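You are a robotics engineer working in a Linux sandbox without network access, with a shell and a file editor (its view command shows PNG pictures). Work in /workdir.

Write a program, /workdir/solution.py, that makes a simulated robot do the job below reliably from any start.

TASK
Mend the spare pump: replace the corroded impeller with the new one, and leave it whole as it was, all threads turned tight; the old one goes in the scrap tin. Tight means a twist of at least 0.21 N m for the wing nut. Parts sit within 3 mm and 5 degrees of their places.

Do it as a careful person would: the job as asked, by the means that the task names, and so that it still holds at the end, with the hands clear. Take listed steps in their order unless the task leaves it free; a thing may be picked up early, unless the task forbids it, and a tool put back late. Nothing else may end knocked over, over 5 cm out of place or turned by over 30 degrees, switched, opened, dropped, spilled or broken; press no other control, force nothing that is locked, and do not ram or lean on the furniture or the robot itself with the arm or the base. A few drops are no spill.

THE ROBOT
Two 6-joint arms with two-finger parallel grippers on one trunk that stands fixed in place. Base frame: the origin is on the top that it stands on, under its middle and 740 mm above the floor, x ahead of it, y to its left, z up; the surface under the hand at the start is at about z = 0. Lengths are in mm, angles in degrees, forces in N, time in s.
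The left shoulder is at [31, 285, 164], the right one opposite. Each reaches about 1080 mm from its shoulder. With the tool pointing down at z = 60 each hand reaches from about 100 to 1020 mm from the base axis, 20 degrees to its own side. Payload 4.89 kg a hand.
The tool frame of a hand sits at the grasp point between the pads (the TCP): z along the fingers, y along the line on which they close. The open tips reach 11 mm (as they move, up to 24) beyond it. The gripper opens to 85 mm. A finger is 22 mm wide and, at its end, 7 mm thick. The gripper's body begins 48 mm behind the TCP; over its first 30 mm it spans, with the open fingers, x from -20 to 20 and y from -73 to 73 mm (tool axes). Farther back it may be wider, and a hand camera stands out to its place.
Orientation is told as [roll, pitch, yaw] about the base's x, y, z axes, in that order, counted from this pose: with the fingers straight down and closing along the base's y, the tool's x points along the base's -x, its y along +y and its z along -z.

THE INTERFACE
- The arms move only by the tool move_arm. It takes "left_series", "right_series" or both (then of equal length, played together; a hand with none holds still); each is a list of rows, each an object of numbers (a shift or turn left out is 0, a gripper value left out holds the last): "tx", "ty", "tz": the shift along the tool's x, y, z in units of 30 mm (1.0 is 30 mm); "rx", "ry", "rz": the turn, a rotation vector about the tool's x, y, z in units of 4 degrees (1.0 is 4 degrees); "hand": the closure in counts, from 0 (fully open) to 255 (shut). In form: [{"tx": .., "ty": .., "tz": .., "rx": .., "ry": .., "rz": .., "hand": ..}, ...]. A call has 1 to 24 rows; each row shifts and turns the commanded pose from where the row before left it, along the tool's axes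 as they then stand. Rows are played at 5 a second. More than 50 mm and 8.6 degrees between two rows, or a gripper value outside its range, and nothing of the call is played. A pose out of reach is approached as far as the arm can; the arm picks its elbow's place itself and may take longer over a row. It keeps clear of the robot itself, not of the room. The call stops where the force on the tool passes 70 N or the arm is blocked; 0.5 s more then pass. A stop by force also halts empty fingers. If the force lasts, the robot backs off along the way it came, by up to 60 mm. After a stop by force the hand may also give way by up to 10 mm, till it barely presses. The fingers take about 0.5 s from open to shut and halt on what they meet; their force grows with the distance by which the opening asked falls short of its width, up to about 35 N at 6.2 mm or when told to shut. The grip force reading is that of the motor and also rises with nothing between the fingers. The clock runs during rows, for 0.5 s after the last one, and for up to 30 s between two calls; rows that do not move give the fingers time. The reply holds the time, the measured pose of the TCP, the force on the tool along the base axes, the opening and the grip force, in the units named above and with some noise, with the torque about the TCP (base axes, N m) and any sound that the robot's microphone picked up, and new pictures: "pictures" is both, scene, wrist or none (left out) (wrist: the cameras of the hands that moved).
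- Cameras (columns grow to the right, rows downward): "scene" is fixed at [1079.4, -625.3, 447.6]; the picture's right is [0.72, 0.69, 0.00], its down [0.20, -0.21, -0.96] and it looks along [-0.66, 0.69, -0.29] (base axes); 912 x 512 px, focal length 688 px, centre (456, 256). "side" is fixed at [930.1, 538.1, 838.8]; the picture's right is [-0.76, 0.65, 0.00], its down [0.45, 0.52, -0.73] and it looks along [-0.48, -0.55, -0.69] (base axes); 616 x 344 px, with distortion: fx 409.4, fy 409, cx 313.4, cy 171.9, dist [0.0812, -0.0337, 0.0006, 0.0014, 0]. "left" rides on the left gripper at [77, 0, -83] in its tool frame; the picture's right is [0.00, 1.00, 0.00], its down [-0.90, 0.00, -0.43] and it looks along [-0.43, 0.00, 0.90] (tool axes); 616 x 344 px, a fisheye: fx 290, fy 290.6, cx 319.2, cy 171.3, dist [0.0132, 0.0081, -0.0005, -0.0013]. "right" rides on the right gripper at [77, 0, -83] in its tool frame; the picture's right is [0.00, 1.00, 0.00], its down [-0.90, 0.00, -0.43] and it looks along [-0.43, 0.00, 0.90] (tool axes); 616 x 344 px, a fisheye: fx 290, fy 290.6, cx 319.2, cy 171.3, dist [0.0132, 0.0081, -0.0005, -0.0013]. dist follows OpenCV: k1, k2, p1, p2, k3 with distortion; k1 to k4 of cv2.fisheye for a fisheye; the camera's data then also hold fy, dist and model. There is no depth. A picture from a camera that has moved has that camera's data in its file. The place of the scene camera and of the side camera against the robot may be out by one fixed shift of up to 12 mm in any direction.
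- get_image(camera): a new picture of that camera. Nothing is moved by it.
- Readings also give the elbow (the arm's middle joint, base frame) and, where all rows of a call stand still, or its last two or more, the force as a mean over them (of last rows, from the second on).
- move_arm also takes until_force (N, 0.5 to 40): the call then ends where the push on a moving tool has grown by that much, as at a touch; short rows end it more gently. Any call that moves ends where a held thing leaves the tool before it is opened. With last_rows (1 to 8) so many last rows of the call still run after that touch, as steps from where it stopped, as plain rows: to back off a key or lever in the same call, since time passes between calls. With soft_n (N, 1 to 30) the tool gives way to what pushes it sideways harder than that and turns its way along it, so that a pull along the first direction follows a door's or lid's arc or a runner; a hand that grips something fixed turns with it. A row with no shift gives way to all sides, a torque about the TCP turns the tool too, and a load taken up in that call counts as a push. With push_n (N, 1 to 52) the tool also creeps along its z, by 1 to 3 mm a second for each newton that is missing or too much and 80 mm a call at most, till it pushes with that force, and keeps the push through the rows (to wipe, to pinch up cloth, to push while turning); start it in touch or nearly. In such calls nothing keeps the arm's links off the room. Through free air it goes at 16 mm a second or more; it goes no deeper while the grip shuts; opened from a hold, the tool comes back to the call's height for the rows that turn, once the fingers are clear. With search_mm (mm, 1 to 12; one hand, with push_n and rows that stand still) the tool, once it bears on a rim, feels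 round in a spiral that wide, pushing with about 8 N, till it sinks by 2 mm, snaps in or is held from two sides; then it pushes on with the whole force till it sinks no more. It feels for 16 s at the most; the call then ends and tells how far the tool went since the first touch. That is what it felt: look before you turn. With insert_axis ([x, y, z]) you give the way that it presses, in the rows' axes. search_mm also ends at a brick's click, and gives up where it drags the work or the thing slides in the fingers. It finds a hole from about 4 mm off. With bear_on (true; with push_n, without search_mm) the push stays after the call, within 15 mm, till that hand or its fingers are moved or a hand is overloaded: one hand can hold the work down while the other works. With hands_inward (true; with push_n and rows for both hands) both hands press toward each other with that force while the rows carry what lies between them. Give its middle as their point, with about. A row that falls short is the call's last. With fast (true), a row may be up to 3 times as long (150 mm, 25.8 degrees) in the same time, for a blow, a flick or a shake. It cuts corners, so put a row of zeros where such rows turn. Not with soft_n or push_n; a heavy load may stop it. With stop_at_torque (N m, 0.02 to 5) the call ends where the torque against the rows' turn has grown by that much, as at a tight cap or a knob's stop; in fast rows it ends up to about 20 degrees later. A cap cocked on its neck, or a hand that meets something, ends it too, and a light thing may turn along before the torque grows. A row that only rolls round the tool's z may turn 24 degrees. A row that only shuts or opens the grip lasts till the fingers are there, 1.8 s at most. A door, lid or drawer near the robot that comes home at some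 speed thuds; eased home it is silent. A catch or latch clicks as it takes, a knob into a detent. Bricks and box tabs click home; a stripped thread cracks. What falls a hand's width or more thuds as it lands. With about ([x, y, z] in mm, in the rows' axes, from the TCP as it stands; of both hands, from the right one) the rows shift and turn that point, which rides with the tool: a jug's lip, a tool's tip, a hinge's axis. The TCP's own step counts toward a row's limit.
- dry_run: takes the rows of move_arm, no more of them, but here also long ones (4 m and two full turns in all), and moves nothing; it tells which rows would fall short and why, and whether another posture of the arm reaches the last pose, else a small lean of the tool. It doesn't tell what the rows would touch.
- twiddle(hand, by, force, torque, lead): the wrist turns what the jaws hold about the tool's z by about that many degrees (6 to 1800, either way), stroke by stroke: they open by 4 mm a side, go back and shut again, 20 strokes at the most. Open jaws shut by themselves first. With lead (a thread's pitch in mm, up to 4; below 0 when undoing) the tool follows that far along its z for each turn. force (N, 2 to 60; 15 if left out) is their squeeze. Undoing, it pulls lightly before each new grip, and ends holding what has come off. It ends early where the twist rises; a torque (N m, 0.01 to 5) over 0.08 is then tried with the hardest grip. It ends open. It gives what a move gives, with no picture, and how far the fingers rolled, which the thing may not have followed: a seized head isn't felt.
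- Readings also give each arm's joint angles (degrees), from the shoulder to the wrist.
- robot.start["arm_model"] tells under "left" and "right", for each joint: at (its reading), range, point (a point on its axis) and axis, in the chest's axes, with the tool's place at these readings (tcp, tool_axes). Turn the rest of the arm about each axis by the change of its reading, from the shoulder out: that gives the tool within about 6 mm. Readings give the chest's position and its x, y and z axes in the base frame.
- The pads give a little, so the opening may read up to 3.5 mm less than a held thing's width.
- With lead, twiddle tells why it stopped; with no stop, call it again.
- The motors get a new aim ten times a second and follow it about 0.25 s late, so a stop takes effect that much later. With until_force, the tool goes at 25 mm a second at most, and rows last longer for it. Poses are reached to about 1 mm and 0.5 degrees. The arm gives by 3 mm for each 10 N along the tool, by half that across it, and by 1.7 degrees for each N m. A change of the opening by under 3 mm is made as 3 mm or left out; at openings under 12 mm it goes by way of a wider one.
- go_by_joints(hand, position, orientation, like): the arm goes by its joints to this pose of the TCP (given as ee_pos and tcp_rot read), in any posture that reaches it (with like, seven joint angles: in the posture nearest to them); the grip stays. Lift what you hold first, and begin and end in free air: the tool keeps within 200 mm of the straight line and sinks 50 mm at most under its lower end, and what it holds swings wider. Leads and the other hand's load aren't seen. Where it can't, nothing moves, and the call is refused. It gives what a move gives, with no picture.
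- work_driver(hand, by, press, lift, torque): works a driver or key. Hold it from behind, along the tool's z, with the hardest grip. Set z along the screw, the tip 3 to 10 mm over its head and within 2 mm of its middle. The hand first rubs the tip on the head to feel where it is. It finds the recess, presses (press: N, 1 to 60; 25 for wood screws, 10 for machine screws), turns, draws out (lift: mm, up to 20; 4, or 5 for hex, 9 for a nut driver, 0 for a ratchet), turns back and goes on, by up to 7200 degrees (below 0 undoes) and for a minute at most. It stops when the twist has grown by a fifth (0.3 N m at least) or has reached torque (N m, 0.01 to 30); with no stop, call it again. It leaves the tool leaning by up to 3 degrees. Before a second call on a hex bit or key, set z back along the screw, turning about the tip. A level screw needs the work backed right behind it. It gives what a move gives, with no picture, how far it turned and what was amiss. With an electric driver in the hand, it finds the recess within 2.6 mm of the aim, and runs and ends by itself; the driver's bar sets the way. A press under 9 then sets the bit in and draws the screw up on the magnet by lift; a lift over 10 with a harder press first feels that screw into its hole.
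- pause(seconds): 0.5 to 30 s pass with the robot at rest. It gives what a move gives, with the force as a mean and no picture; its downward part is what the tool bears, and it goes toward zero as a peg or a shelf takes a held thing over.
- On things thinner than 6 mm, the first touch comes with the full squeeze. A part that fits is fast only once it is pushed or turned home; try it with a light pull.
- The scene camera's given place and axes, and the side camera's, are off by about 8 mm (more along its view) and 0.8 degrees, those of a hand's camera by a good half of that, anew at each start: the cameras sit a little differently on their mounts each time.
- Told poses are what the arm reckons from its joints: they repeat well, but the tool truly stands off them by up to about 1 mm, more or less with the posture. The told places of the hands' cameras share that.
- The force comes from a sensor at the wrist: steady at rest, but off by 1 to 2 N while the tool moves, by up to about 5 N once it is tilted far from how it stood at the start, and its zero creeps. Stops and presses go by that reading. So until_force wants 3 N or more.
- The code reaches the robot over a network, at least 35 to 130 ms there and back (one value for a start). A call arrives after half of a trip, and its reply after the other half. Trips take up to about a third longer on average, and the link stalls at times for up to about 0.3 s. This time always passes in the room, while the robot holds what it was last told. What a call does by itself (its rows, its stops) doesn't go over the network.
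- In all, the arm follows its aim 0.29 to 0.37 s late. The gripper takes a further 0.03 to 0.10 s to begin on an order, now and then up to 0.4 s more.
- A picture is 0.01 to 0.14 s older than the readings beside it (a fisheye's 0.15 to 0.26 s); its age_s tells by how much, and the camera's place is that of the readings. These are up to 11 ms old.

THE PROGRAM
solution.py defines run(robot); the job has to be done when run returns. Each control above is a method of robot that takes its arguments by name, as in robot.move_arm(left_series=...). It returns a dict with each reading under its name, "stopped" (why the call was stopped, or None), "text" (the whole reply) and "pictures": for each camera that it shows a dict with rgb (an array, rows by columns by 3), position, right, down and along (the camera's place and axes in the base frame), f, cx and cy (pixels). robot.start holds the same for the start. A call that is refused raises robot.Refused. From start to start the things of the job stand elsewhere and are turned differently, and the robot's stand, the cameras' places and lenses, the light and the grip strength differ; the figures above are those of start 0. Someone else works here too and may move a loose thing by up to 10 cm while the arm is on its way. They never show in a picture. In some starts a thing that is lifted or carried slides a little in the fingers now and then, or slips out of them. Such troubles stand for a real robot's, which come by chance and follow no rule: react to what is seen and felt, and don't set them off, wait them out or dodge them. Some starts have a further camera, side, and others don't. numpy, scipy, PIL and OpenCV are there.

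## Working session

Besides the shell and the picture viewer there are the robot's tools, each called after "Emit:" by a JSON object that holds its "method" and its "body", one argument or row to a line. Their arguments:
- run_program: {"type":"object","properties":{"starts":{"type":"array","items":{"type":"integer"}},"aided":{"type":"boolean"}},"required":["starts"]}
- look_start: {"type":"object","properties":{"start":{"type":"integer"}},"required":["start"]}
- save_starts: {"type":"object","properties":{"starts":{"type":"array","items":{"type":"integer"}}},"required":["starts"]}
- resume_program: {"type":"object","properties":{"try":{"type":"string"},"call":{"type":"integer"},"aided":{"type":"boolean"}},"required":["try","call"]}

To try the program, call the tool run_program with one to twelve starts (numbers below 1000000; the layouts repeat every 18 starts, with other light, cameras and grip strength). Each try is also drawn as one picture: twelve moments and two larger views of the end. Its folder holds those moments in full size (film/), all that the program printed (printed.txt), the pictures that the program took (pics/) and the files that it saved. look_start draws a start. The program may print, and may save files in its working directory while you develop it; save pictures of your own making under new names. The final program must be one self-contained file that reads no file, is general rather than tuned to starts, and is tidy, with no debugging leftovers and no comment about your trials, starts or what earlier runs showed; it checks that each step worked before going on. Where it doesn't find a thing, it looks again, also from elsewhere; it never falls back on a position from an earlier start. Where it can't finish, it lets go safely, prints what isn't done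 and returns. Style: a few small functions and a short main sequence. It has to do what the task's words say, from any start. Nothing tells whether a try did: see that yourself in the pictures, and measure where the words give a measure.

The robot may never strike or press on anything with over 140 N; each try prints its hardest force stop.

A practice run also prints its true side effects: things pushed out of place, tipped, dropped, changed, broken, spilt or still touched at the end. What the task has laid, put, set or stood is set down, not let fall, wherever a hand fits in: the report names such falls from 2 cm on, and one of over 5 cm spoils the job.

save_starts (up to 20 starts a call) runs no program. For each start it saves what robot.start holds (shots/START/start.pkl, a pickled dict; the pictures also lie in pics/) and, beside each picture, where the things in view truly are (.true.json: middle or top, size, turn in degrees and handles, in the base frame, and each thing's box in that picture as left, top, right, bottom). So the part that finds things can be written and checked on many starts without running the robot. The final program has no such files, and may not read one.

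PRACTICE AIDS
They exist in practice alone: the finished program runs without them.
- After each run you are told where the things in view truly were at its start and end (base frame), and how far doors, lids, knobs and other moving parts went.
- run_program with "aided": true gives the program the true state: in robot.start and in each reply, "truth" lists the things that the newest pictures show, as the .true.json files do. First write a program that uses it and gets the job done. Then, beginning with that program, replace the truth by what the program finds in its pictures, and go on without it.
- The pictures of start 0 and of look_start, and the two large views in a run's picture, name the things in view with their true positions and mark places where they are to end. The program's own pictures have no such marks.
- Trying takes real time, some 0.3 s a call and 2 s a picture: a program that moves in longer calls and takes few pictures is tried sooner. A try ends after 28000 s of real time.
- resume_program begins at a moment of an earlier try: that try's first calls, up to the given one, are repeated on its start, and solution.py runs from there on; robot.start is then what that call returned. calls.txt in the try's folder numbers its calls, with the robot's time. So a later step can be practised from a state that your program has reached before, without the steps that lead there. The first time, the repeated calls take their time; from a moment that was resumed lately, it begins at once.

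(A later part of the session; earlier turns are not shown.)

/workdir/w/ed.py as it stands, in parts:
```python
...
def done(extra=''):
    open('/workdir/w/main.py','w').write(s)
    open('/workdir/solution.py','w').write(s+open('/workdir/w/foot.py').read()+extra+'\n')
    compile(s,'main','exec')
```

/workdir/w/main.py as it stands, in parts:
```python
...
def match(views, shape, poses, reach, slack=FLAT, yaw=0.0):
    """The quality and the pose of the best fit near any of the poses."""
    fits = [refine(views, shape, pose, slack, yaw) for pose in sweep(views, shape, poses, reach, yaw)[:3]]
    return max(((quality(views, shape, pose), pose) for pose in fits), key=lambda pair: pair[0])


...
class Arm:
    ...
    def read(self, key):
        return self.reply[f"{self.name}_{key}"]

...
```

```bash
cd /workdir/w && sed -n 760,1080p main.py
```

```text
    travel(bench, arm, arm.aim_at(part.pose @ grip @ frame(z=32), roll), opening)
    if not sight([arm.look()], part, 6, 0):
        raise Mishap(f"the {part.name} is not where it was")
    if len(part.spins) > 2 and tilt_of(grip) < 1:
        grip = frame(yaw=yaw_of(inv(part.pose @ grip) @ pose_of(arm.aim))) @ grip
    goal = aim_of(part.pose @ grip, arm.aim[5])
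    arm.go(aim_of(part.pose @ grip @ frame(z=24), arm.aim[5]))
    if arm.go(goal, step=5, until_force=6) and norm(arm.aim[:3] - goal[:3]) > 4:
        arm.let_go(opening)
        raise Mishap(f"the fingers met something over the {part.name}")


def pick(bench, arm, part):
    """Grips the part where it lies and lifts it clear."""
    grip, width, opening = choose_grip(bench, arm, part)
    part.misses += 1
    approach(bench, arm, part, grip, opening)
    arm.go(0)
    part.held = inv(arm.pose) @ part.pose
    part.held[1, 3] -= apply(part.held, part.shape.middle)[1]
    if abs(arm.width - width) > 4.5:
        arm.let_go(opening)
        raise Mishap(f"the jaws did not close on the {part.name}")
    part.misses = 0
    arm.part = part
    arm.go(aim_of(pose_of(arm.aim) @ frame(z=12), arm.aim[5]), step=4)
    arm.go(aim_of(pose_of(arm.aim) @ frame(z=24), arm.aim[5]), step=12)


def free_place(bench, arm, part):
    """A place on the board with room for the part and the hand.

    Places for which the upper arm stays back are preferred, as the leaflet stands in front of it.
    """
    def radius(thing):
        return max(thing.shape.radius, 24)

    grid = lattice(np.arange(-140, 141, 5), np.arange(-150, 151, 5), [0]).reshape(-1, 3)
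    places = apply(bench.board.pose, grid)[:, :2]
    stretch = norm(places - arm.base, axis=1)
    advance = arm.side * OFFSET * np.sin(np.radians([arm.heading(place) for place in places])) + stretch / 4
    spare = [(np.array([140, 150]) - abs(grid[:, :2])).min(1) - 20 - radius(part) / 2.5,
             stretch - 300, norm(places, axis=1) - 250, norm(places - bench.pump.pose[:2, 3], axis=1) - 180,
             *[norm(places - other.pose[:2, 3], axis=1) - radius(other) - radius(part) - 8
               for other in bench.others(part)]]
    return places[np.argmax(15 * np.minimum(np.min(spare, axis=0), 40 * part.rough) - advance)]


def lower(bench, arm, place, level, pitch=0):
    """Lowers the held part onto a level at a place. Tells whether it got there."""
    def pose(yaw):
        turn = frame(pitch=pitch, yaw=yaw)
        x, y, _ = apply(turn @ part.held, part.shape.middle)
        low = min(part.shape.lowest(turn @ part.held), apply(turn, hand_points(arm.width))[:, 2].min())
        return frame(place[0] - x, place[1] - y, level - low) @ turn

    part = arm.part
    poses = [pose(arm.aim[5] + turn) for turn in sorted(range(-180, 180, 15), key=abs)]
    poses.sort(key=lambda way: strain(arm, way) if pitch else 0)
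    goal = next((arm.aim_at(way) for way in poses if is_clear(bench, arm, part, way, arm.width + 20, level - 1)), None)
    if goal is None:
        raise GiveUp(f"there is no room to set the {part.name} down")
    travel(bench, arm, shifted(goal, 38))
    arm.go(shifted(goal, -12), step=4, until_force=3)
    return arm.aim[2] < goal[2] + 7


def lay(bench, arm, part):
    """Stands the held part on the board."""
    if not lower(bench, arm, free_place(bench, arm, part), BOARD_TOP):
        for other in bench.others(part):
            if other is not bench.old and not bench.is_home(other):
                locate(bench, arm, other, 90)
        lower(bench, arm, free_place(bench, arm, part), BOARD_TOP)
    arm.let_go()
    check(bench, arm, part, (*part.pose[:2, 3], BOARD_TOP))
    if tilt_of(part.pose) > 10:
        raise Mishap(f"the {part.name} does not stand upright")


def stand_up(bench, arm, part):
    """Sets a roughly held part on the board as nearly upright as the grip allows."""
    lower(bench, arm, free_place(bench, arm, part), BOARD_TOP, righting(part, part.held)[1])
    arm.let_go()


def scrap(bench, arm, part):
    """Lays the held part in the tin."""
    locate(bench, arm, bench.tin, 150)
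    lower(bench, arm, bench.tin.pose[:2, 3], 4)
    arm.let_go()
    check(bench, arm, part, (*part.pose[:2, 3], 4))
    if not bench.in_tin(part.pose):
        raise Mishap(f"the {part.name} is not in the tin")


# Working on the pump

def has_slid(view, arm, part):
    """Whether the part no longer sits in the fingers as it was taken; a large part shows well enough to be measured."""
    believed, large = arm.pose @ part.held, part.shape.size > 40
    poses = spun(believed, range(-24, 25, 8) if part.shape is NUT else [0])
    score, pose = match([view], part.shape, poses, (8, 0, 5 * large), (3, 0.5, 3 * large, 0, 0, 8), arm.aim[5])
    if score < (FAIR if large else FAIR / 2) or norm(pose[:3, 3] - believed[:3, 3]) > 3:
        return True
    if large:
        part.held = inv(arm.pose) @ pose
    return False


def over_home(bench, arm, part, roll=0.0):
    """Brings the held part over its place on the pump and gives the hand's aim at that place."""
    def goal():
        turns = (0, 180) if part is bench.cover else range(0, 360, 5)
        poses = [pose @ inv(part.held) for pose in spun(bench.pump.pose @ part.home, turns)]
        fair = WRIST if part is bench.cover else 3
        return arm.aim_at(next(pose for pose in poses if abs(wrap(arm.roll_for(pose) - roll)) < fair), roll)

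    travel(bench, arm, shifted(goal(), 165 - part.home[2, 3]))
    view = arm.look()
    if has_slid(view, arm, part):
        refit(bench, arm, part, "slid in the fingers")
    if not sight([arm.past_load(view)], bench.pump, turn=0):
        hunt(bench, arm, bench.pump)
        travel(bench, arm, shifted(goal(), 165 - part.home[2, 3]))
    return goal()


def offers(arm, goal, clear):
    """Lowers the held part till it touches, first at the goal and then round it; yields how far it is short."""
    for radius, angle in [(0, 0)] + [(r, np.radians(a + 20 * r)) for r in (1.3, 2.4) for a in range(0, 360, 60)]:
        aim = goal + (radius * np.cos(angle), radius * np.sin(angle), 0, 0, 0, 0)
        arm.go(shifted(aim, clear))
        arm.go(shifted(aim, -2), step=2.5, until_force=4)
        yield arm.measured()[2] - goal[2]
        arm.go(np.r_[arm.aim[:2], goal[2] + clear, arm.aim[3:]], step=8)


def confirm(bench, arm, part):
    """Lets go of a fitted part and sees that it sits in its place."""
    arm.let_go(part.opening)
    check(bench, arm, part, (bench.pump.pose @ part.home)[:3, 3])
    if not bench.is_home(part):
        raise Mishap(f"the {part.name} does not sit in its place")


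def refit(bench, arm, part, why):
    lay(bench, arm, part)
    raise Mishap(f"the {part.name} {why}")


def seat(bench, arm, part):
    """Lowers the held impeller or cover into its place."""
    goal = over_home(bench, arm, part)
    if not any(short < 2.5 for short in offers(arm, goal, 152 - part.home[2, 3])):
        refit(bench, arm, part, "won't go down")
    confirm(bench, arm, part)


def press_on(bench, arm, part):
    """Pushes the held retainer onto the shaft till it snaps home."""
    on_shaft = any(short < 4.5 for short in offers(arm, over_home(bench, arm, part), 17))
    for _ in range(16):
        if not on_shaft or arm.push > 30 or "snap" in arm.reply["text"]:
            break
        arm.go(shifted(arm.aim, -1.2))
    if "snap" not in arm.reply["text"]:
        refit(bench, arm, part, "won't snap on")
    arm.go(np.r_[arm.aim[:2], arm.measured()[2], arm.aim[3:]])
    confirm(bench, arm, part)


def thread_holds(arm, rest):
    """Whether a light pull on the held nut meets the thread."""
    for _ in range(5):
        if arm.push - rest > -3.5:
            arm.go(shifted(arm.aim, 1.5))
    return arm.push - rest <= -3.5


def unscrew(bench, arm, nut):
    """Turns the nut off in half turns; after each a light pull tells whether the thread still holds."""
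    spin = min(nut.spins, key=lambda s: abs(wrap(arm.roll_for(nut.pose @ frame(yaw=s)) + 90)))
    roll = wrap(arm.roll_for(nut.pose @ frame(yaw=spin)) + 90) - 90
    spin += np.clip(roll, -WRIST, WRIST - 180) - roll
    approach(bench, arm, nut, frame(z=nut.height, yaw=spin), nut.opening, -90)
    start, rest = arm.aim, arm.push
    for stroke in range(24):
        start = shifted(start, PITCH / 2 * (stroke > 0))
        arm.go(start, 0, shifted(start, turn=180), shifted(start, 4, 180))
        if abs(arm.width - nut.width) > 4:
            break
        if not thread_holds(arm, rest):
            nut.held, nut.threaded, arm.part = frame(z=-nut.height), False, nut
            return
        arm.go(shifted(start, PITCH / 2, 180), nut.opening, shifted(start, PITCH / 2))
    arm.let_go(nut.opening)
    raise GiveUp("a wing nut does not come off")


def snug(arm, rest):
    """Turns on in small steps and tells whether the twist rose to tight."""
    for _ in range(16):
        if arm.read("ft_torque")[2] - rest > TIGHT or arm.aim[5] - arm.heading(arm.aim) < 5 - WRIST:
            break
        arm.go(shifted(arm.aim, turn=-5))
    return arm.read("ft_torque")[2] - rest > TIGHT


def screw_on(bench, arm, nut):
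    """Starts the held nut on its stud and turns it down tight."""
    goal = over_home(bench, arm, nut, 90)
    push, twist = arm.push, arm.read("ft_torque")[2]
    for _ in offers(arm, goal, 14):
        start = arm.aim
        arm.go(shifted(start, -1), shifted(start, -1, -180))
        if thread_holds(arm, push):
            break
    else:
        refit(bench, arm, nut, "won't catch the thread")
    nut.threaded, arm.part = True, None
    for _ in range(24):
        if arm.aim[5] < goal[5] - 170:
            back = np.r_[goal[:5], arm.aim[5] + 180]
            arm.go(nut.opening, shifted(back, turn=-180), back, 0)
        if arm.go(np.r_[goal[:5], goal[5] - 180], stop_at_torque=0.25) and snug(arm, twist):
            nut.held, arm.part = frame(z=-nut.height), nut
            return confirm(bench, arm, nut)
    arm.let_go(nut.opening)
    raise GiveUp("a wing nut does not get tight")


# The job

def move(bench, arm, part, put):
    """Takes a part and puts it somewhere; after a mishap it is sought and taken anew."""
    for attempt in range(12):
        try:
            (hunt if attempt else locate)(bench, arm, part)
            if put is scrap and bench.in_tin(part.pose):
                return
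            (unscrew if part.threaded else pick)(bench, arm, part)
            if put is scrap or not part.rough:
                return put(bench, arm, part)
            stand_up(bench, arm, part)
        except Mishap as mishap:
            print(f"Again: {mishap}.")
    raise GiveUp(f"the {part.name} keeps getting away")


def take_off(bench, arm, part, remains, put=lay):
    locate(bench, arm, bench.pump)
    bench.pump.shape, part.pose = remains, bench.pump.pose @ part.home
    move(bench, arm, part, put)


def survey(bench, left, right):
    views = find_pump(bench, (left, right))
    find_standing(bench, right, views[right] + calibrate(bench, right), bench.tin)
    right.park()
    seen = views[left] + calibrate(bench, left)
    find_standing(bench, left, seen, bench.new, BOARD_TOP)
    find_board(bench, left, seen)
    for nut in bench.nuts:
        nut.pose = bench.pump.pose @ nut.home


def open_pump(bench, left, _):
    for nut in bench.nuts:
        take_off(bench, left, nut, PUMP_COVERED)
    take_off(bench, left, bench.cover, PUMP_OPEN)
    take_off(bench, left, bench.retainer, PUMP_OPEN)


def scrap_old_impeller(bench, left, right):
    left.park()
    take_off(bench, right, bench.old, PUMP_OPEN, scrap)
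    right.park()


def fit_new_impeller(bench, left, _):
    move(bench, left, bench.new, seat)
    move(bench, left, bench.retainer, press_on)


def close_pump(bench, left, _):
    move(bench, left, bench.cover, seat)
    bench.pump.shape = PUMP_COVERED
    for nut in bench.nuts:
        move(bench, left, nut, screw_on)


def stand_clear(bench, arm):
    """Sets down whatever is still in the hand and parks it."""
    try:
        if arm.part is bench.old:
            lower(bench, arm, bench.tin.pose[:2, 3], 4)
        elif arm.part:
            lower(bench, arm, free_place(bench, arm, arm.part), BOARD_TOP)
        if arm.part:
            arm.let_go()
        arm.park()
    except (Mishap, GiveUp, arm.robot.Refused) as trouble:
        print(f"The {arm.name} hand may not be clear: {trouble}.")


def run(robot):
    bench, left, right = Bench(), Arm(robot, "left"), Arm(robot, "right")
    steps = [survey, open_pump, scrap_old_impeller, fit_new_impeller, close_pump]
    try:
        while steps:
            steps[0](bench, left, right)
            steps.pop(0)
        print("The pump is mended.")
    except (Mishap, GiveUp, robot.Refused) as trouble:
        print(f"Stopped: {trouble}. Not done: {', '.join(step.__name__.replace('_', ' ') for step in steps)}.")
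    for arm in (right, left):
        stand_clear(bench, arm)
```

```bash
cd /workdir/w && cat foot.py ed.py tg.py; cat sm.sh lg.sh; cat ev.py
```

```text
# ---- development footer
import pickle as _pk, time as _tm, traceback as _tb
_LOG, _SHOTS, _G = open('log.txt', 'w', buffering=1), [], {'n': 0}
def _log(*a): print(*a, file=_LOG)
def _f(v, k=1): return ' '.join(f'{x:.{k}f}' for x in np.ravel(v))
def _P(p): return f'[{_f(p[:3,3])} y{yaw_of(p):.1f} t{tilt_of(p):.1f}]'
_names = {id(v): k for k, v in list(globals().items()) if isinstance(v, Shape)}
_DROP = {}
def _stage(kw):
    n = 'left' if 'left_series' in kw else 'right'
    arm = next(a for a in _G['arms'] if a.name == n); rows = kw[n + '_series']
    if not arm.part or arm.part.threaded or not _DROP: _G['due'] = None; return False
    rng = _G.setdefault('rng', np.random.default_rng(int(abs(arm.robot.start['left_ee_pos'][0]) * 1000) + _DROP.get('seed', 0)))
    if _G.get('due') is None:
        done = _G.setdefault('drops', {})
        p = next((v for key, v in _DROP.items() if key in arm.part.name), 0)
        go = rng.random() < p and done.get(arm.part.name, 0) < _DROP.get('most', 2) and not arm.part.rough
        _G['due'] = int(rng.integers(3, 15)) if go else 10 ** 6
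        _G['edge'] = go and rng.random() < _DROP.get('edge', 0) and rng.uniform(*{20: (50, 70), 17: (30, 60), 60: (35, 70), 80: (30, 80)}[arm.part.shape.size])
    if _G['edge']:
        if len(kw) > 1: return False
        pose, c = pose_of(arm.aim), _G['bench'].pump.pose[:2, 3]; r0 = norm(pose[:2, 3] - c); prev = pose[:2, 3].copy()
        for k, r in enumerate(rows):
            g = lambda *n: np.array([r.get(x, 0) for x in n]) * (-1, 1, -1)
            step = frame(*g('tx', 'ty', 'tz') * 30); step[:3, :3] = Rotation.from_rotvec(g('rx', 'ry', 'rz') * 4, degrees=True).as_matrix()
            ra, rb = norm(pose[:2, 3] - c), norm((pose @ step)[:2, 3] - c)
            if (ra - _G['edge']) * (rb - _G['edge']) < 0 and abs(ra - rb) > 8 and k < 18:
                fr = (_G['edge'] - ra) / (rb - ra)
                kw[n + '_series'] = rows[:k] + [{x: v * fr for x, v in r.items()}, {'tx': 0}, {'hand': 255 * (1 - min(arm.width + 20, 85) / 85)}, {'tx': 0}, {'tx': 0}, {'hand': 255}]
                _G['drops'][arm.part.name] = _G['drops'].get(arm.part.name, 0) + 1; _G['due'] = None
                _log('!! STAGED edge', arm.part.name); return True
            pose = pose @ step
        return False
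    if len(kw) > 1 or _G['due'] >= len(rows):
        _G['due'] -= len(rows); return False
    k = max(_G['due'], 0); rows = [dict(r) for r in rows[:k + 4]]; rows += [{'tx': 0}] * (k + 4 - len(rows)); rows = [dict(r) for r in rows]
    rows[k]['hand'] = 255 * (1 - min(arm.width + 16, 85) / 85); rows[k + 2]['hand'] = 255
    kw[n + '_series'] = rows[:24]; _G['drops'][arm.part.name] = _G['drops'].get(arm.part.name, 0) + 1; _G['due'] = None
    _log('!! STAGED', arm.part.name); return True
class _Robot:
    def __init__(s, r): s.r, s.start, s.Refused = r, r.start, r.Refused
    def __getattr__(s, k):
        def call(**kw):
            cutoff = k == 'move_arm' and _stage(kw)
            _G['n'] += 1; r = getattr(s.r, k)(**kw); _G['last'] = r
            if cutoff: r['stopped'] = 'STAGED: the held thing left the tool'
            if k == 'move_arm':
                n = 'left' if 'left_series' in kw else 'right'
                extra = [l for l in r['text'].split('\n') if 'heard' in l]
                _log(f"#{_G['n']} {r['time_s']:.0f}s {n[0]} {len(kw[n+'_series'])} p {_f(r[n+'_ee_pos'])} r {_f(r[n+'_tcp_rot'])} F {_f(r[n+'_contact_force'])} T {r[n+'_ft_torque'][2]} w {r[n+'_gripper_width']}", 'STOP ' + str(r['stopped'])[:70] if r['stopped'] else '', *extra)
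            if k == 'dry_run': _log('dry', r['text'][:150])
            return r
        return call
_look = Arm.look
def _look2(self):
    v = _look(self); v.hand = self.pose; v.no = len(_SHOTS); T = _G['last'].get('truth')
    _SHOTS.append(dict(pic=v.picture, hand=v.hand, width=self.width, mount=self.mount, cam=self.name, truth=T, call=_G['n']))
    _log(f"#{_G['n']} LOOK {v.no} {_f(v.hand[:3,3])}", ' | '.join(f"{t['name'].split()[-1]} {_f(t['centre'],0)} y{t['yaw']:.0f} t{t.get('tilt',0):.0f}" for t in T or [] if 'centre' in t and not t['name'].endswith(('board', 'leaflet')) and norm(np.array(t['centre'][:2]) - v.hand[:2, 3]) < (110 if not _G.get('hunt') else 400)))
    return v
Arm.look = _look2
_match = match
def match(views, shape, *a, **k):
    t = _tm.time(); s, p = _match(views, shape, *a, **k)
    _log(f"   match {_names[id(shape)]} {[v.no for v in views]} q {s:.2f} {_P(p)} {_tm.time()-t:.1f}s"); return s, p
_tumbled = tumbled
def tumbled(views, shape, point):
    t = _tm.time(); p = _tumbled(views, shape, point)
    _log(f"   tumbled {_f(point,0)} -> {_P(p)} q {quality(views, shape, p):.2f} e {evidence(views, shape, p):.1f} {_tm.time()-t:.0f}s"); return p
def _wrap(name):
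    fn = globals()[name]
    def w(*a, **k):
        _log(f">> {name}", *[x.name for x in a if isinstance(x, (Thing, Arm))])
        if isinstance(a[0], Bench): _G['bench'] = a[0]
        if name == 'hunt': _G['hunt'] = True; _G.setdefault('hunts', []).append(dict(first=len(_SHOTS), name=a[2].name, no=([a[0].pump, a[0].board, a[0].tin] + a[0].parts).index(a[2]), state=_pk.dumps(_state(a[0]))))
        if name in ('move', 'hunt', 'pick'): _pk.dump(_state(a[0]), open(f"state{_G['n']}.pkl", 'wb'))
        try: return fn(*a, **k)
        except Exception as e: _log(f"<< {name} {type(e).__name__}: {e}"); raise
        finally:
            if name == 'hunt': _G['hunt'] = False; _G['hunts'][-1].update(end=len(_SHOTS), pose=a[2].pose); _log('   hunted', _P(a[2].pose))
            if name == 'calibrate': _log('   mount', _f(a[1].mount, 2), _P(a[0].pump.pose))
            if name == 'pick' and a[2].held is not None: _log('   held', _P(a[2].held))
    w.__name__ = name; globals()[name] = w
def _state(b):
    return dict(things=[(_names[id(t.shape)], {k: v for k, v in vars(t).items() if k != 'shape'}) for t in [b.pump, b.board, b.tin] + b.parts],
                arms=[dict(aim=a.aim, mount=a.mount, start_heading=a.start_heading, part=b.parts.index(a.part) if a.part else None) for a in _G['arms']])
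for _n in 'stand_up calibrate hunt pick lay scrap move seat press_on unscrew screw_on confirm has_slid lower'.split(): _wrap(_n)
_init = Arm.__init__
def _init2(self, *a): _init(self, *a); _G.setdefault('arms', []).append(self)
Arm.__init__ = _init2
_run = run
def run(robot):
    try: (globals().get('_trial') or _run)(_Robot(robot))
    except Exception: _log(_tb.format_exc()); print(_tb.format_exc()[-600:])
    finally:
        import resource; _log('maxrss', resource.getrusage(0).ru_maxrss // 1024, 'cpu', _tm.process_time())
        _pk.dump(_SHOTS, open('views.pkl', 'wb')); _pk.dump(_G.get('hunts', []), open('hunts.pkl', 'wb'))
s=open('/workdir/w/main.py').read()
def rep(a,b,n=1):
    global s
    assert s.count(a)==n,(a,s.count(a))
    s=s.replace(a,b)
def cut(a,b,new):
    global s
    assert s.count(a)==1,(a,s.count(a))
    i=s.index(a); j=s.index(b,i); s=s[:i]+new+s[j:]
def done(extra=''):
    open('/workdir/w/main.py','w').write(s)
    open('/workdir/solution.py','w').write(s+open('/workdir/w/foot.py').read()+extra+'\n')
    compile(s,'main','exec')
from ev import *
import pickle
class R:
    start=pickle.load(open('/workdir/shots/0/start.pkl','rb'))
    def dry_run(s,**k): return {'text':'ok'}
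arm=Arm(R(),'left')
C=list(cases(sys.argv[1].split(',')))
for i in map(int,sys.argv[2:]):
    h=C[i]; V,mid=prep(h); part=h['thing']; b=h['bench']
    if not spot_fallen(V,part,mid,150,b): print(i,'miss'); continue
    t=time.time()
    try:
        g,w,o=choose_grip(b,arm,part); print(i,part.name,P(part.pose),'rough',part.rough,'hand',P(part.pose@g),'phi',round(tilt_of(g)),w,o,righting(part,inv(g)),f'{time.time()-t:.1f}s')
    except GiveUp as e: print(i,part.name,P(part.pose),e,f'{time.time()-t:.1f}s')
#!/bin/bash
for f in /workdir/runs/$1*/log.txt; do echo "== $(basename $(dirname $f)) $(grep -c 'STOP.*force on the tool changed' $f) touches"; grep -E "^<<|^>> hunt|thud|left the tool|Traceback|Error" $f | cut -c1-200 | head -${2:-12}; done
#!/bin/bash
# lg.sh run pattern nth count
awk -v p="$2" -v k="$3" '$0 ~ p {n++} n>=k' /workdir/runs/$1/log.txt | sed 's/STOP stopped in row/STOP/; s/(left hand): the//; s/(right hand): the//; s/force on the tool changed.*/F/' | cut -c1-${5:-150} | head -$4
import os,sys,time,importlib; sys.path.insert(0,'/workdir/w')
from hs import *
from multiprocessing import Pool
def cases(names):
    seen=set()
    for pat in ('019_start114','02[0-9]_*'):
        for h in hunts(pat):
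            t=h['truth']
            if not t or t['centre'][2]<0 or not isinstance(h['thing'],Part): continue
            key=(h['run'],h['name'],tuple(np.round(np.array(t['centre'])/4)),h['first'] if '114' in h['run'] else 0)
            if key in seen or not any(n in h['name'] for n in names): continue
            seen.add(key); yield h
def prep(h):
    V=[]
    for v in h['V'][:4]:
        w=View(v.d['pic'],v.d['hand'],v.d['width'],v.d['mount']); w.no=v.no; w.d=v.d; V.append(w)
    mid=np.mean([v.d['hand'][:3,3] for v in V],0)
    return V,mid
def one(i):
    h=C[i]; V,mid=prep(h); t=h['truth']; part=h['thing']; t0=time.time(); reach=150 if mid[2]<260 else 280
    if os.environ.get("CAND"): X.TRUE=np.array(t["centre"])
    ok=X.find(V,part,mid,reach,h['bench'])
    e=norm(apply(part.pose,part.shape.middle)-t['centre']); dt=tilt_of(part.pose)-t['tilt']
    far=abs(np.array(t['centre'])-mid)[:2].max()>reach
    good=ok and e<3.5 and abs(dt)<8
    return good,f"{'ok ' if good else 'far' if far and not ok else 'MISS' if not ok else 'WRONG'} {i} {h['run']} {h['first']} {h['name']} true {f(t['centre'],0)} y{t['yaw']:.0f} t{t['tilt']} | e {e:.1f} y{yaw_of(part.pose):.0f} t{tilt_of(part.pose):.0f} q {quality(V,part.shape,part.pose):.2f} {time.time()-t0:.0f}s {getattr(X,'note','')}"
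if __name__=='__main__':
    X=importlib.import_module(sys.argv[1]); C=list(cases(sys.argv[2].split(',')))
    idx=[int(a) for a in sys.argv[3:]] or range(len(C)); cv2.setNumThreads(1)
    with Pool(2) as p:
        R=[]
        for g,l in p.imap(one,idx): print(l,flush=True); R.append(g)
    print(sum(R),'of',len(R))
```

```bash
cd /workdir/w && python3 -c "
from ed import *
done('')" && tail -3 ../solution.py && cat st.py hs.py
```

```text
        import resource; _log('maxrss', resource.getrusage(0).ru_maxrss // 1024, 'cpu', _tm.process_time())
        _pk.dump(_SHOTS, open('views.pkl', 'wb')); _pk.dump(_G.get('hunts', []), open('hunts.pkl', 'wb'))

import sys,re,glob,collections,numpy as np
Q=collections.defaultdict(list)
for fn in [f for p in sys.argv[1:] for f in sorted(glob.glob(f'/workdir/runs/{p}/log.txt'))]:
    ctx=''; hunt=False; k=0
    for l in open(fn):
        if l.startswith('>>'): ctx=l.split()[1]; k=0
        m=re.match(r'\s+match (\w+) \[([\d, ]+)\] q ([\d.]+)',l)
        if m:
            n=len(m[2].split(','))
            Q[(m[1],ctx,'1' if n==1 else 'n')].append((float(m[3]),fn.split('/')[3].split('start')[1]+':'+m[2].split(',')[0]))
for k,v in sorted(Q.items()):
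    v.sort(); a=np.array([x[0] for x in v])
    print(f'{k[0]:13}{k[1]:10}{k[2]} n={len(a):3} med {np.median(a):.2f} max {a.max():.2f} low',' '.join(f'{x:.2f}({w})' for x,w in v[:4]))
import sys,glob; sys.path.insert(0,'/workdir/w')
from d import *
TN={'wing nut':'wing nut','cover':'pump cover','shaft retainer':'shaft retainer','corroded impeller':'corroded impeller','new impeller':'new impeller','pump':'pump motor','scrap tin':'scrap tin'}
def hunts(pat):
    for d in sorted(glob.glob(f'/workdir/runs/{pat}/hunts.pkl')):
        run=d.split('/')[-2]; V=load(run)
        for h in pickle.load(open(d,'rb')):
            h['run'],h['V']=run,V[h['first']:h.get('end')]
            st=pickle.loads(h['state']); b=Bench()
            for t,(sh,vs) in zip([b.pump,b.board,b.tin]+b.parts,st['things']):
                t.shape=getattr(M,sh); vars(t).update({k:v for k,v in vs.items() if k in('pose','held','threaded')})
            h['bench']=b; h['thing']=([b.pump,b.board,b.tin]+b.parts)[h['no']]
            ts=[t for v in h['V'][:4] for t in tru(v,TN[h['name']])] or [t for v in h['V'] for t in tru(v,TN[h['name']])]
            if h['name']=='wing nut':
                o=[n for n in b.nuts if n is not h['thing']][0]
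                ts=[t for t in ts if norm(np.array(t['centre'])-apply(o.pose,NUT.middle))>8]
            h['truth']=ts[0] if ts else None
            yield h
if __name__=='__main__':
    for h in hunts(sys.argv[1]):
        t=h['truth']; mid=apply(h['pose'],h['thing'].shape.middle)
        print(h['run'],h['first'],len(h['V']),h['name'],'last',f(h['thing'].pose[:3,3],0),'| true',t and (f(t['centre'],0),t['yaw'],t['tilt']),'| got',f(mid,0),f'y{yaw_of(h["pose"]):.0f} t{tilt_of(h["pose"]):.0f}', '| pump',f(h['bench'].pump.pose[:2,3],0))
```

Emit:
{"method": "run_program", "body": {
  "starts": [120,121,122,123],
  "aided": true
}}

```text
start 120: the program ran to its end; ended at 791 s after 396 calls; force stops 0; side effects: none; picture: runs/023_start120/film.png
truly, at the start (base frame, mm): pump motor middle [526.0, -95.0, 71.0], turned 81.0 degrees; new impeller middle [493.0, 320.0, 19.0], turned 108.0 degrees; pump cover middle [526.0, -95.0, 138.0], turned 81.0 degrees; wing nut middle [535.0, -36.0, 139.0], turned 81.0 degrees; wing nut middle [517.0, -154.0, 139.0], turned 81.0 degrees; spare scrap top [485.0, -326.0, 4.0], turned 84.0 degrees; scrap tin middle [485.0, -326.0, 16.0], turned 84.0 degrees; spare pump leaflet middle [212.0, -107.0, 133.0], turned 89.0 degrees; pump board middle [528.0, 199.0, 5.0], turned 101.0 degrees
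truly, at the end (base frame, mm): pump motor middle [525.0, -94.0, 71.0], turned 81.0 degrees; new impeller middle [525.0, -94.0, 122.0], turned 79.0 degrees; pump cover middle [525.0, -94.0, 138.0], turned 81.0 degrees; wing nut middle [534.0, -35.0, 139.0], turned 16.0 degrees; wing nut middle [516.0, -153.0, 139.0], turned 13.0 degrees; corroded impeller middle [487.0, -327.0, 14.0], turned 45.0 degrees; spare scrap top [485.0, -326.0, 4.0], turned 84.0 degrees
Again: the corroded impeller slipped out.
The pump is mended.

start 121: the program ran to its end; ended at 723 s after 374 calls; force stops 0; side effects: none; picture: runs/023_start121/film.png
truly, at the start (base frame, mm): pump motor middle [526.0, -82.0, 71.0], turned 77.0 degrees; new impeller middle [566.0, 185.0, 19.0], turned 109.0 degrees; pump cover middle [527.0, -82.0, 138.0], turned 77.0 degrees; wing nut middle [540.0, -24.0, 139.0], turned 77.0 degrees; wing nut middle [513.0, -141.0, 139.0], turned 77.0 degrees; spare scrap top [610.0, -326.0, 4.0], turned 110.0 degrees; scrap tin middle [610.0, -326.0, 16.0], turned 110.0 degrees; spare pump leaflet middle [268.0, 23.0, 133.0], turned 79.0 degrees; pump board middle [586.0, 276.0, 5.0], turned 93.0 degrees
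truly, at the end (base frame, mm): pump motor middle [526.0, -82.0, 71.0], turned 77.0 degrees; new impeller middle [526.0, -81.0, 122.0], turned 79.0 degrees; pump cover middle [527.0, -82.0, 138.0], turned 77.0 degrees; wing nut middle [540.0, -23.0, 139.0], turned 22.0 degrees; wing nut middle [512.0, -140.0, 139.0], turned -160.0 degrees; corroded impeller middle [610.0, -328.0, 14.0], turned 51.0 degrees; spare scrap top [610.0, -326.0, 4.0], turned 110.0 degrees
The pump is mended.

start 122: the program ran to its end; ended at 847 s after 441 calls; force stops 0; side effects: none; picture: runs/023_start122/film.png
truly, at the start (base frame, mm): pump motor middle [549.0, -7.0, 71.0], turned 142.0 degrees; new impeller middle [538.0, 214.0, 19.0], turned -150.0 degrees; pump cover middle [549.0, -7.0, 138.0], turned 142.0 degrees; wing nut middle [501.0, 30.0, 139.0], turned 142.0 degrees; wing nut middle [596.0, -44.0, 139.0], turned 142.0 degrees; spare scrap top [490.0, -240.0, 4.0], turned 54.0 degrees; pump board middle [522.0, 292.0, 5.0], turned 93.0 degrees; scrap tin middle [490.0, -240.0, 16.0], turned 54.0 degrees
truly, at the end (base frame, mm): pump motor middle [548.0, -7.0, 71.0], turned 142.0 degrees; new impeller middle [548.0, -7.0, 122.0], turned -177.0 degrees; pump cover middle [550.0, -6.0, 138.0], turned 142.0 degrees; wing nut middle [501.0, 30.0, 139.0], turned -151.0 degrees; wing nut middle [596.0, -43.0, 139.0], turned -151.0 degrees; corroded impeller middle [488.0, -239.0, 14.0], turned 118.0 degrees; spare scrap top [490.0, -240.0, 4.0], turned 54.0 degrees
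Again: the shaft retainer won't snap on.
The pump is mended.

start 123: the program ran to its end; ended at 821 s after 423 calls; force stops 0; side effects: none; picture: runs/023_start123/film.png
truly, at the start (base frame, mm): pump motor middle [586.0, -40.0, 71.0], turned 128.0 degrees; new impeller middle [549.0, 277.0, 19.0], turned -7.0 degrees; pump cover middle [586.0, -39.0, 138.0], turned 128.0 degrees; wing nut middle [549.0, 8.0, 139.0], turned 128.0 degrees; wing nut middle [622.0, -87.0, 139.0], turned 128.0 degrees; spare scrap top [500.0, -289.0, 4.0], turned 71.0 degrees; pump board middle [524.0, 293.0, 5.0], turned 81.0 degrees; scrap tin middle [500.0, -289.0, 16.0], turned 71.0 degrees; spare pump leaflet middle [214.0, 87.0, 133.0], turned 97.0 degrees
truly, at the end (base frame, mm): pump motor middle [585.0, -39.0, 71.0], turned 128.0 degrees; new impeller middle [585.0, -39.0, 122.0], turned -54.0 degrees; pump cover middle [585.0, -40.0, 138.0], turned 127.0 degrees; wing nut middle [549.0, 8.0, 139.0], turned 26.0 degrees; wing nut middle [622.0, -87.0, 139.0], turned 24.0 degrees; corroded impeller middle [498.0, -290.0, 14.0], turned 105.0 degrees; spare scrap top [500.0, -289.0, 4.0], turned 71.0 degrees
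Again: the cover slid in the fingers.
The pump is mended.
```

```bash
cd /workdir/w && ./sm.sh 023 && python3 st.py '023_*'; grep -n "press_on" ../runs/023_start122/log.txt
```

```text
== 023_start120 10 touches
#193 396s r 8 p 510.2 -236.0 201.3 r 0.2 -0.1 4.0 F 0.2 1.5 0.3 T -0.02 w 0.0 STOP stopped in row 5 (right hand): the held thing left the tool; the comma
<< scrap Mishap: the corroded impeller slipped out
>> hunt right corroded impeller
== 023_start121 9 touches
== 023_start122 24 touches
<< press_on Mishap: the shaft retainer won't snap on
>> hunt left shaft retainer
== 023_start123 12 touches
>> hunt left new impeller
<< seat Mishap: the cover slid in the fingers
>> hunt left cover
BOARD        calibrate n n=  4 med 1.26 max 1.29 low 1.20(120:0) 1.25(123:0) 1.27(122:0) 1.29(121:0)
COVER        confirm   1 n=  4 med 0.98 max 1.02 low 0.90(123:56) 0.97(121:45) 1.00(120:50) 1.02(122:52)
COVER        has_slid  1 n=  5 med 1.07 max 1.07 low 1.01(123:55) 1.03(123:48) 1.07(120:49) 1.07(121:44)
COVER        lower     1 n=  5 med 1.15 max 1.17 low 1.08(123:24) 1.11(123:49) 1.15(122:24) 1.16(121:24)
COVER        move      1 n=  8 med 1.09 max 1.19 low 0.95(121:22) 1.01(120:22) 1.02(123:22) 1.08(122:22)
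COVER        pick      1 n=  9 med 1.08 max 1.18 low 0.93(123:23) 0.99(121:23) 0.99(122:23) 1.01(120:23)
NEW_IMPELLER calibrate n n=  4 med 1.25 max 1.30 low 1.13(123:0) 1.23(120:0) 1.27(121:0) 1.30(122:0)
NEW_IMPELLER confirm   1 n=  4 med 0.88 max 0.89 low 0.84(123:41) 0.86(121:37) 0.89(120:42) 0.89(122:37)
NEW_IMPELLER has_slid  1 n=  4 med 0.93 max 0.95 low 0.91(120:41) 0.92(121:36) 0.93(122:36) 0.95(123:40)
NEW_IMPELLER move      1 n=  4 med 1.23 max 1.27 low 0.21(123:34) 1.22(120:39) 1.24(121:34) 1.27(122:34)
NEW_IMPELLER pick      1 n=  4 med 1.14 max 1.19 low 1.13(122:35) 1.13(123:39) 1.15(121:35) 1.19(120:40)
NUT          confirm   1 n=  8 med 1.02 max 1.08 low 0.86(123:64) 0.91(123:60) 0.96(121:53) 1.01(121:49)
NUT          has_slid  1 n=  8 med 0.95 max 1.01 low 0.83(123:63) 0.89(123:59) 0.93(120:53) 0.95(121:52)
NUT          lower     1 n=  8 med 1.12 max 1.26 low 0.98(123:16) 1.05(123:20) 1.07(122:16) 1.11(121:20)
NUT          move      1 n= 16 med 1.10 max 1.23 low 0.92(123:18) 0.98(122:18) 1.01(122:14) 1.03(121:14)
NUT          pick      1 n=  8 med 1.19 max 1.27 low 1.06(121:51) 1.18(123:62) 1.19(122:58) 1.19(123:58)
NUT          unscrew   1 n=  8 med 1.08 max 1.22 low 0.98(120:19) 1.01(121:19) 1.03(123:15) 1.06(123:19)
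OLD_IMPELLER lower     1 n=  4 med 1.21 max 1.24 low 1.13(122:33) 1.19(123:33) 1.23(120:38) 1.24(121:33)
OLD_IMPELLER move      1 n=  4 med 1.08 max 1.11 low 1.06(122:30) 1.06(123:30) 1.10(120:30) 1.11(121:30)
OLD_IMPELLER pick      1 n=  5 med 1.00 max 1.13 low 0.88(122:31) 0.92(123:31) 1.00(120:31) 1.02(121:31)
PUMP_COVERED has_slid  1 n=  8 med 1.10 max 1.22 low 1.01(123:63) 1.02(122:59) 1.04(121:52) 1.08(122:55)
PUMP_COVERED lower     1 n=  8 med 1.17 max 1.28 low 1.12(123:17) 1.15(121:17) 1.15(122:17) 1.17(120:17)
PUMP_OPEN    has_slid  1 n= 13 med 1.12 max 1.15 low 1.07(123:55) 1.09(122:36) 1.10(123:44) 1.11(122:40)
PUMP_OPEN    lower     1 n=  8 med 1.17 max 1.23 low 1.09(122:29) 1.11(123:29) 1.12(123:25) 1.15(122:25)
PUMP_WHOLE             1 n=  4 med 0.93 max 1.00 low 0.86(120:0) 0.92(122:0) 0.94(123:0) 1.00(121:0)
PUMP_WHOLE   calibrate 1 n= 44 med 1.12 max 1.23 low 0.80(121:2) 0.88(120:2) 0.96(123:2) 0.98(122:6)
RETAINER     confirm   1 n=  4 med 0.88 max 0.91 low 0.85(122:48) 0.85(123:45) 0.90(121:41) 0.91(120:46)
RETAINER     has_slid  1 n=  5 med 0.68 max 0.73 low 0.49(123:44) 0.64(122:40) 0.68(121:40) 0.69(122:47)
RETAINER     lower     1 n=  5 med 1.06 max 1.08 low 0.97(121:28) 1.01(123:28) 1.06(122:41) 1.07(120:28)
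RETAINER     move      1 n=  8 med 1.00 max 1.08 low 0.91(123:26) 0.96(120:26) 0.96(121:26) 0.98(122:26)
RETAINER     pick      1 n=  9 med 1.01 max 1.06 low 0.92(121:27) 0.95(122:27) 0.95(123:27) 1.00(120:27)
TIN          calibrate n n=  4 med 1.18 max 1.26 low 1.08(123:1) 1.16(122:1) 1.20(121:1) 1.26(120:1)
TIN          scrap     1 n=  4 med 1.29 max 1.37 low 1.26(120:37) 1.27(121:32) 1.31(123:32) 1.37(122:32)
266:>> press_on left shaft retainer
319:<< press_on Mishap: the shaft retainer won't snap on
342:>> press_on left shaft retainer
```

```bash
cd /workdir/w && ./lg.sh 023_start122 '>> press_on' 1 50 170
```

```text
>> press_on left shaft retainer
#232 455s l 11 p 548.1 -6.7 192.6 r 0.3 0.4 -27.9 F -0.2 0.9 0.6 T 0.01 w 16.9 
#234 LOOK 40 548.2 -6.4 192.7 motor 549 -7 71 y142 t0 | impeller 548 -7 122 y-177 t0 | retainer 549 -7 173 y135 t0
>> has_slid left shaft retainer
   match RETAINER [40] q 0.64 [549.1 -6.2 164.9 y-177.6 t0.2] 0.0s
   match PUMP_OPEN [40] q 1.11 [548.9 -6.6 0.0 y142.2 t0.0] 0.1s
#235 457s l 1 p 548.9 -5.9 176.4 r 0.3 0.4 -27.9 F -0.4 0.6 0.3 T 0.02 w 16.9 
#236 459s l 8 p 548.8 -6.2 167.1 r 0.3 0.4 -27.9 F -0.8 0.2 -0.4 T 0.0 w 16.9 STOP 6  F
#237 460s l 2 p 548.9 -6.1 177.3 r 0.3 0.4 -27.9 F 0.1 0.7 -0.2 T -0.01 w 16.9 
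#238 461s l 1 p 549.7 -5.7 177.2 r 0.3 0.4 -27.9 F 0.2 0.8 0.0 T 0.0 w 16.9 
#239 463s l 8 p 549.7 -5.9 168.1 r 0.3 0.4 -27.9 F -0.9 -0.2 1.1 T 0.01 w 16.9 STOP 6  F
#240 464s l 2 p 549.6 -5.8 177.2 r 0.3 0.4 -27.9 F -0.1 0.5 -0.1 T 0.0 w 16.9 
#241 465s l 1 p 549.1 -4.8 177.0 r 0.3 0.4 -27.9 F 0.1 0.6 0.0 T 0.01 w 16.9 
#242 467s l 8 p 549.1 -5.5 168.2 r 0.3 0.4 -27.9 F 0.2 -0.6 0.5 T 0.02 w 16.9 STOP 6  F
#243 468s l 2 p 549.0 -5.4 177.0 r 0.3 0.4 -27.9 F -0.2 0.4 -0.4 T -0.01 w 16.9 
#244 469s l 1 p 548.1 -6.0 176.9 r 0.3 0.4 -27.9 F 0.0 0.3 -0.1 T 0.0 w 16.9 
#245 471s l 8 p 548.1 -6.0 164.4 r 0.3 0.4 -27.9 F 0.3 -0.4 -0.2 T 0.0 w 16.9 STOP 8  F
#246 472s l 2 p 547.9 -6.0 176.6 r 0.3 0.4 -27.9 F -0.1 0.2 -0.1 T -0.01 w 16.9 
#247 474s l 1 p 547.7 -7.4 176.6 r 0.3 0.4 -27.9 F 0.2 0.2 0.1 T 0.01 w 16.9 
#248 475s l 8 p 547.5 -7.0 167.2 r 0.4 0.4 -27.9 F 0.8 1.4 -0.5 T 0.0 w 16.9 STOP 6  F
#249 477s l 2 p 547.5 -7.3 177.5 r 0.3 0.4 -27.9 F -0.4 0.5 0.2 T 0.01 w 16.9 
#250 478s l 1 p 548.7 -7.7 177.1 r 0.3 0.4 -27.9 F -0.4 0.4 -0.1 T 0.0 w 16.9 
#251 479s l 8 p 548.6 -7.7 167.8 r 0.3 0.4 -27.9 F 0.1 0.8 1.1 T 0.01 w 16.9 STOP 6  F
#252 481s l 2 p 548.5 -7.8 176.5 r 0.3 0.4 -27.9 F 0.1 0.7 -0.2 T 0.0 w 16.9 
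#253 482s l 1 p 549.5 -7.3 176.4 r 0.3 0.4 -27.9 F 0.2 0.7 0.0 T 0.01 w 16.9 
#254 483s l 8 p 549.5 -7.2 168.0 r 0.3 0.4 -27.9 F 0.0 0.7 1.0 T 0.01 w 16.9 STOP 6  F
#255 485s l 2 p 549.3 -7.2 176.9 r 0.3 0.4 -27.9 F -0.2 0.2 -0.2 T 0.0 w 16.9 
#256 486s l 1 p 550.3 -4.6 176.7 r 0.3 0.4 -27.9 F -0.2 0.2 0.2 T 0.0 w 16.9 
#257 487s l 8 p 550.1 -4.6 169.1 r 0.3 0.4 -27.9 F -0.2 0.2 1.0 T 0.02 w 16.9 STOP 6  F
#258 488s l 1 p 550.1 -4.7 176.5 r 0.3 0.4 -27.9 F 0.2 0.8 -0.1 T 0.0 w 16.9 
#259 489s l 1 p 547.6 -3.9 176.7 r 0.3 0.4 -27.9 F 0.1 0.8 0.3 T 0.01 w 16.9 
#260 491s l 8 p 548.2 -4.5 168.7 r 0.3 0.3 -27.9 F 0.7 -0.3 0.7 T 0.01 w 16.9 STOP 6  F
#261 492s l 2 p 548.0 -4.5 176.7 r 0.3 0.4 -27.9 F -0.3 1.0 0.0 T 0.0 w 16.9 
#262 493s l 1 p 546.3 -6.3 176.5 r 0.3 0.4 -27.9 F -0.1 1.2 0.0 T 0.01 w 16.9 
#263 495s l 8 p 547.1 -6.6 167.6 r 0.3 0.3 -27.9 F 0.9 0.0 0.3 T 0.01 w 16.9 STOP 6  F
#264 496s l 2 p 546.4 -5.7 177.7 r 0.3 0.4 -27.9 F 0.0 0.5 0.4 T 0.0 w 16.9 
#265 497s l 1 p 546.8 -8.3 177.2 r 0.3 0.4 -27.9 F 0.2 0.5 0.5 T 0.02 w 16.9 
#266 499s l 8 p 547.3 -8.0 168.1 r 0.4 0.4 -27.9 F 0.8 0.9 0.4 T 0.02 w 16.9 STOP 7  F
#267 500s l 2 p 547.0 -8.3 177.5 r 0.3 0.4 -27.9 F 0.1 0.3 -0.3 T 0.0 w 16.9 
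#268 501s l 1 p 549.3 -8.0 177.2 r 0.3 0.4 -27.9 F 0.4 0.6 -0.4 T 0.0 w 16.9 
#269 503s l 8 p 549.8 -9.0 169.0 r 0.3 0.4 -27.9 F 0.0 0.6 0.8 T 0.01 w 16.9 STOP 6  F
#270 504s l 1 p 549.3 -8.7 176.8 r 0.3 0.4 -27.9 F 0.5 0.5 0.0 T 0.01 w 16.9 
#271 505s l 1 p 550.5 -6.7 177.1 r 0.3 0.4 -27.9 F 0.0 0.2 0.0 T 0.0 w 16.9 
#272 507s l 8 p 550.9 -7.1 169.1 r 0.3 0.4 -27.9 F -0.3 0.7 0.4 T 0.02 w 16.9 STOP 6  F
#273 508s l 1 p 550.8 -7.0 176.8 r 0.3 0.4 -27.9 F 0.0 0.9 0.1 T 0.0 w 16.9 
>> lay left shaft retainer
>> lower left
#274 511s l 11 p 467.4 179.0 75.5 r 0.1 0.0 -27.9 F -0.1 0.6 0.5 T 0.02 w 16.9 
#275 514s l 13 p 468.4 179.1 36.5 r 0.0 0.0 -27.9 F 0.5 0.4 0.9 T 0.02 w 16.9 STOP 13  F
#276 515s l 1 p 468.3 179.1 36.5 r 0.0 0.0 -27.9 F 0.2 0.3 0.2 T 0.03 w 36.4 
```

```bash
cd /workdir/w && cat > ret.py <<'E'
import glob,re,sys
for fn in sorted(glob.glob('/workdir/runs/0[12]*/log.txt')):
    L=open(fn).read().split('\n')
    for i,l in enumerate(L):
        if l.startswith('>> press_on'):
            out=[]
            for m in L[i+1:i+70]:
                if m.startswith(('>> confirm','>> lay','<<')): out.append(m[:8]); break
                g=re.match(r'#\d+ \d+s \w (\d+) p (\S+) (\S+) (\S+) r .* F (\S+) (\S+) (\S+) T',m)
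                if g and ('STOP' in m or float(g[4])<166): out.append(f"{g[4]}{'S' if 'STOP' in m else ''}({float(g[7]):.0f}){'*' if 'snap' in m else ''}")
            print(fn.split('/')[3][:14].ljust(14),' '.join(out)[:190])
E
python3 ret.py
```

```text
016_start3     158.7S(0) 158.6(2) 158.6(5) 158.6(6) 158.5(11) 158.4(13) 158.4(17)* 157.6(-2) >> confi
017_start103   159.5S(1) 159.5(2) 159.4(4) 159.4(6) 159.3(11) 159.3(12) 159.2(15) 158.4(15)* 158.4(0) >> confi
017_start104   159.9S(1) 159.9(3) 159.8(5) 159.8(7) 159.7(12) 159.6(14) 159.6(16) 158.5(17)* 158.4(1) >> confi
017_start105   159.3S(2) 159.3(4) 159.2(6) 159.2(8) 159.1(12) 159.1(14) 159.0(16) 157.9(17)* 157.9(2) >> confi
017_start108   159.1S(1) 159.1(3) 159.0(5) 159.0(7) 158.9(11) 158.8(14) 157.8(15)* 157.8(0) >> confi
017_start109   164.9S(0) 165.1S(1) 158.7S(2) 158.7(3) 158.6(5) 158.6(8) 158.5(12) 158.4(14) 157.6(14)* 157.6(0) >> confi
017_start110   158.8S(2) 158.7(3) 158.6(6) 158.6(8) 158.7(13) 158.6(15) 157.4(16)* 157.4(2) >> confi
018_start1     156.5S(0) 156.5(2) 156.4(5) 156.4(8) 156.4(10) 156.4(10) 156.4(14) 156.3(19) 156.2(22) 156.2(24) 156.2(29) 156.2(32) 162.6S(-0) 162.6S(-1) 163.2S(-1) 162.3S(-1) 162.4(-1) 161.5(1) 160.2(1) 1
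018_start1     160.1S(1) 160.1(2) 160.0(5) 159.9(7) 159.8(10) 158.9(12)* 158.8(0) >> confi
018_start11    159.0S(1) 158.9(3) 158.9(6) 158.8(8) 158.7(13) 158.8(15) 158.0(16)* 158.0(1) >> confi
018_start12    159.2S(2) 159.1(3) 159.1(5) 159.0(7) 159.0(10) 158.9(13) 158.8(14) 158.0(15)* 158.0(0) >> confi
018_start15    162.6S(1) 162.5(3) 162.5(5) 162.4(7) 162.4(11) 162.3(13) 162.3(15) 161.7(16)* 161.7(1) >> confi
018_start17    159.1S(2) 159.1(4) 159.0(6) 159.0(8) 158.9(13) 158.8(15) 158.0(16)* 158.0(1) >> confi
018_start2     159.0S(1) 159.0(3) 158.9(5) 158.9(8) 158.8(12) 159.0(14) 157.9(14)* 158.0(1) >> confi
019_start100   161.7S(0) 161.7(2) 161.6(4) 161.6(7) 161.5(11) 161.5(13) 161.4(15) 160.4(15)* 160.4(0) >> confi
019_start101   161.1S(1) 161.1(3) 161.1(5) 161.0(7) 160.9(12) 160.9(14) 160.3(15)* 160.4(0) >> confi
019_start102   161.8S(0) 161.8(3) 161.7(5) 161.7(6) 161.6(10) 161.6(13) 161.5(15) 160.7(15)* 160.7(1) >> confi
019_start106   161.8S(1) 161.8(3) 161.8(5) 161.7(8) 161.6(12) 161.6(14) 160.7(15)* 160.7(1) >> confi
019_start107   161.6S(2) 161.5(3) 161.5(5) 161.5(8) 161.4(13) 161.3(14) 160.6(15)* 160.6(1) >> confi
019_start112   161.7S(1) 161.7(3) 161.6(5) 161.6(7) 161.5(12) 161.4(14) 160.5(14)* 160.4(1) >> confi
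019_start113   161.5S(1) 161.5(3) 161.5(6) 161.4(8) 161.3(12) 161.2(15) 160.4(15)* 160.4(1) >> confi
020_start4     161.7S(1) 161.6(3) 161.6(5) 161.5(8) 161.5(11) 161.4(13) 160.7(14)* 160.7(0) >> confi
020_start5     198.3S(-0) << press
020_start5     170.5S(-0) 171.3S(-0) 170.7S(-0) 164.5S(1) 164.4(2) 164.3(4) 164.1(7) 163.8(12) 163.0(12)* 163.0(0) >> confi
020_start7     197.7S(0) << press
020_start7     163.1S(1) 163.0(2) 162.9(5) 162.8(7) 162.7(10) 162.4(14) 161.7(15)* 161.6(1) >> confi
023_start120   161.7S(0) 161.7(2) 161.6(4) 161.6(9) 161.5(10) 161.5(12) 161.4(14) 160.5(14)* 160.6(1) >> confi
023_start121   161.5S(1) 161.5(4) 161.4(6) 161.4(8) 161.3(12) 161.3(13) 161.1(16) 160.4(16)* 160.4(1) >> confi
023_start122   167.1S(-0) 168.1S(1) 168.2S(0) 164.4S(-0) 167.2S(-0) 167.8S(1) 168.0S(1) 169.1S(1) 168.7S(1) 167.6S(0) 168.1S(0) 169.0S(1) 169.1S(0) >> lay l
023_start122   161.3S(1) 161.3(3) 161.2(5) 161.2(10) 161.1(12) 161.1(14) 161.0(16) 160.3(17)* 160.3(1) >> confi
023_start123   161.7S(1) 161.7(3) 161.7(4) 161.6(7) 161.5(11) 161.5(13) 161.4(15) 160.3(15)* 160.4(1) >> confi
```

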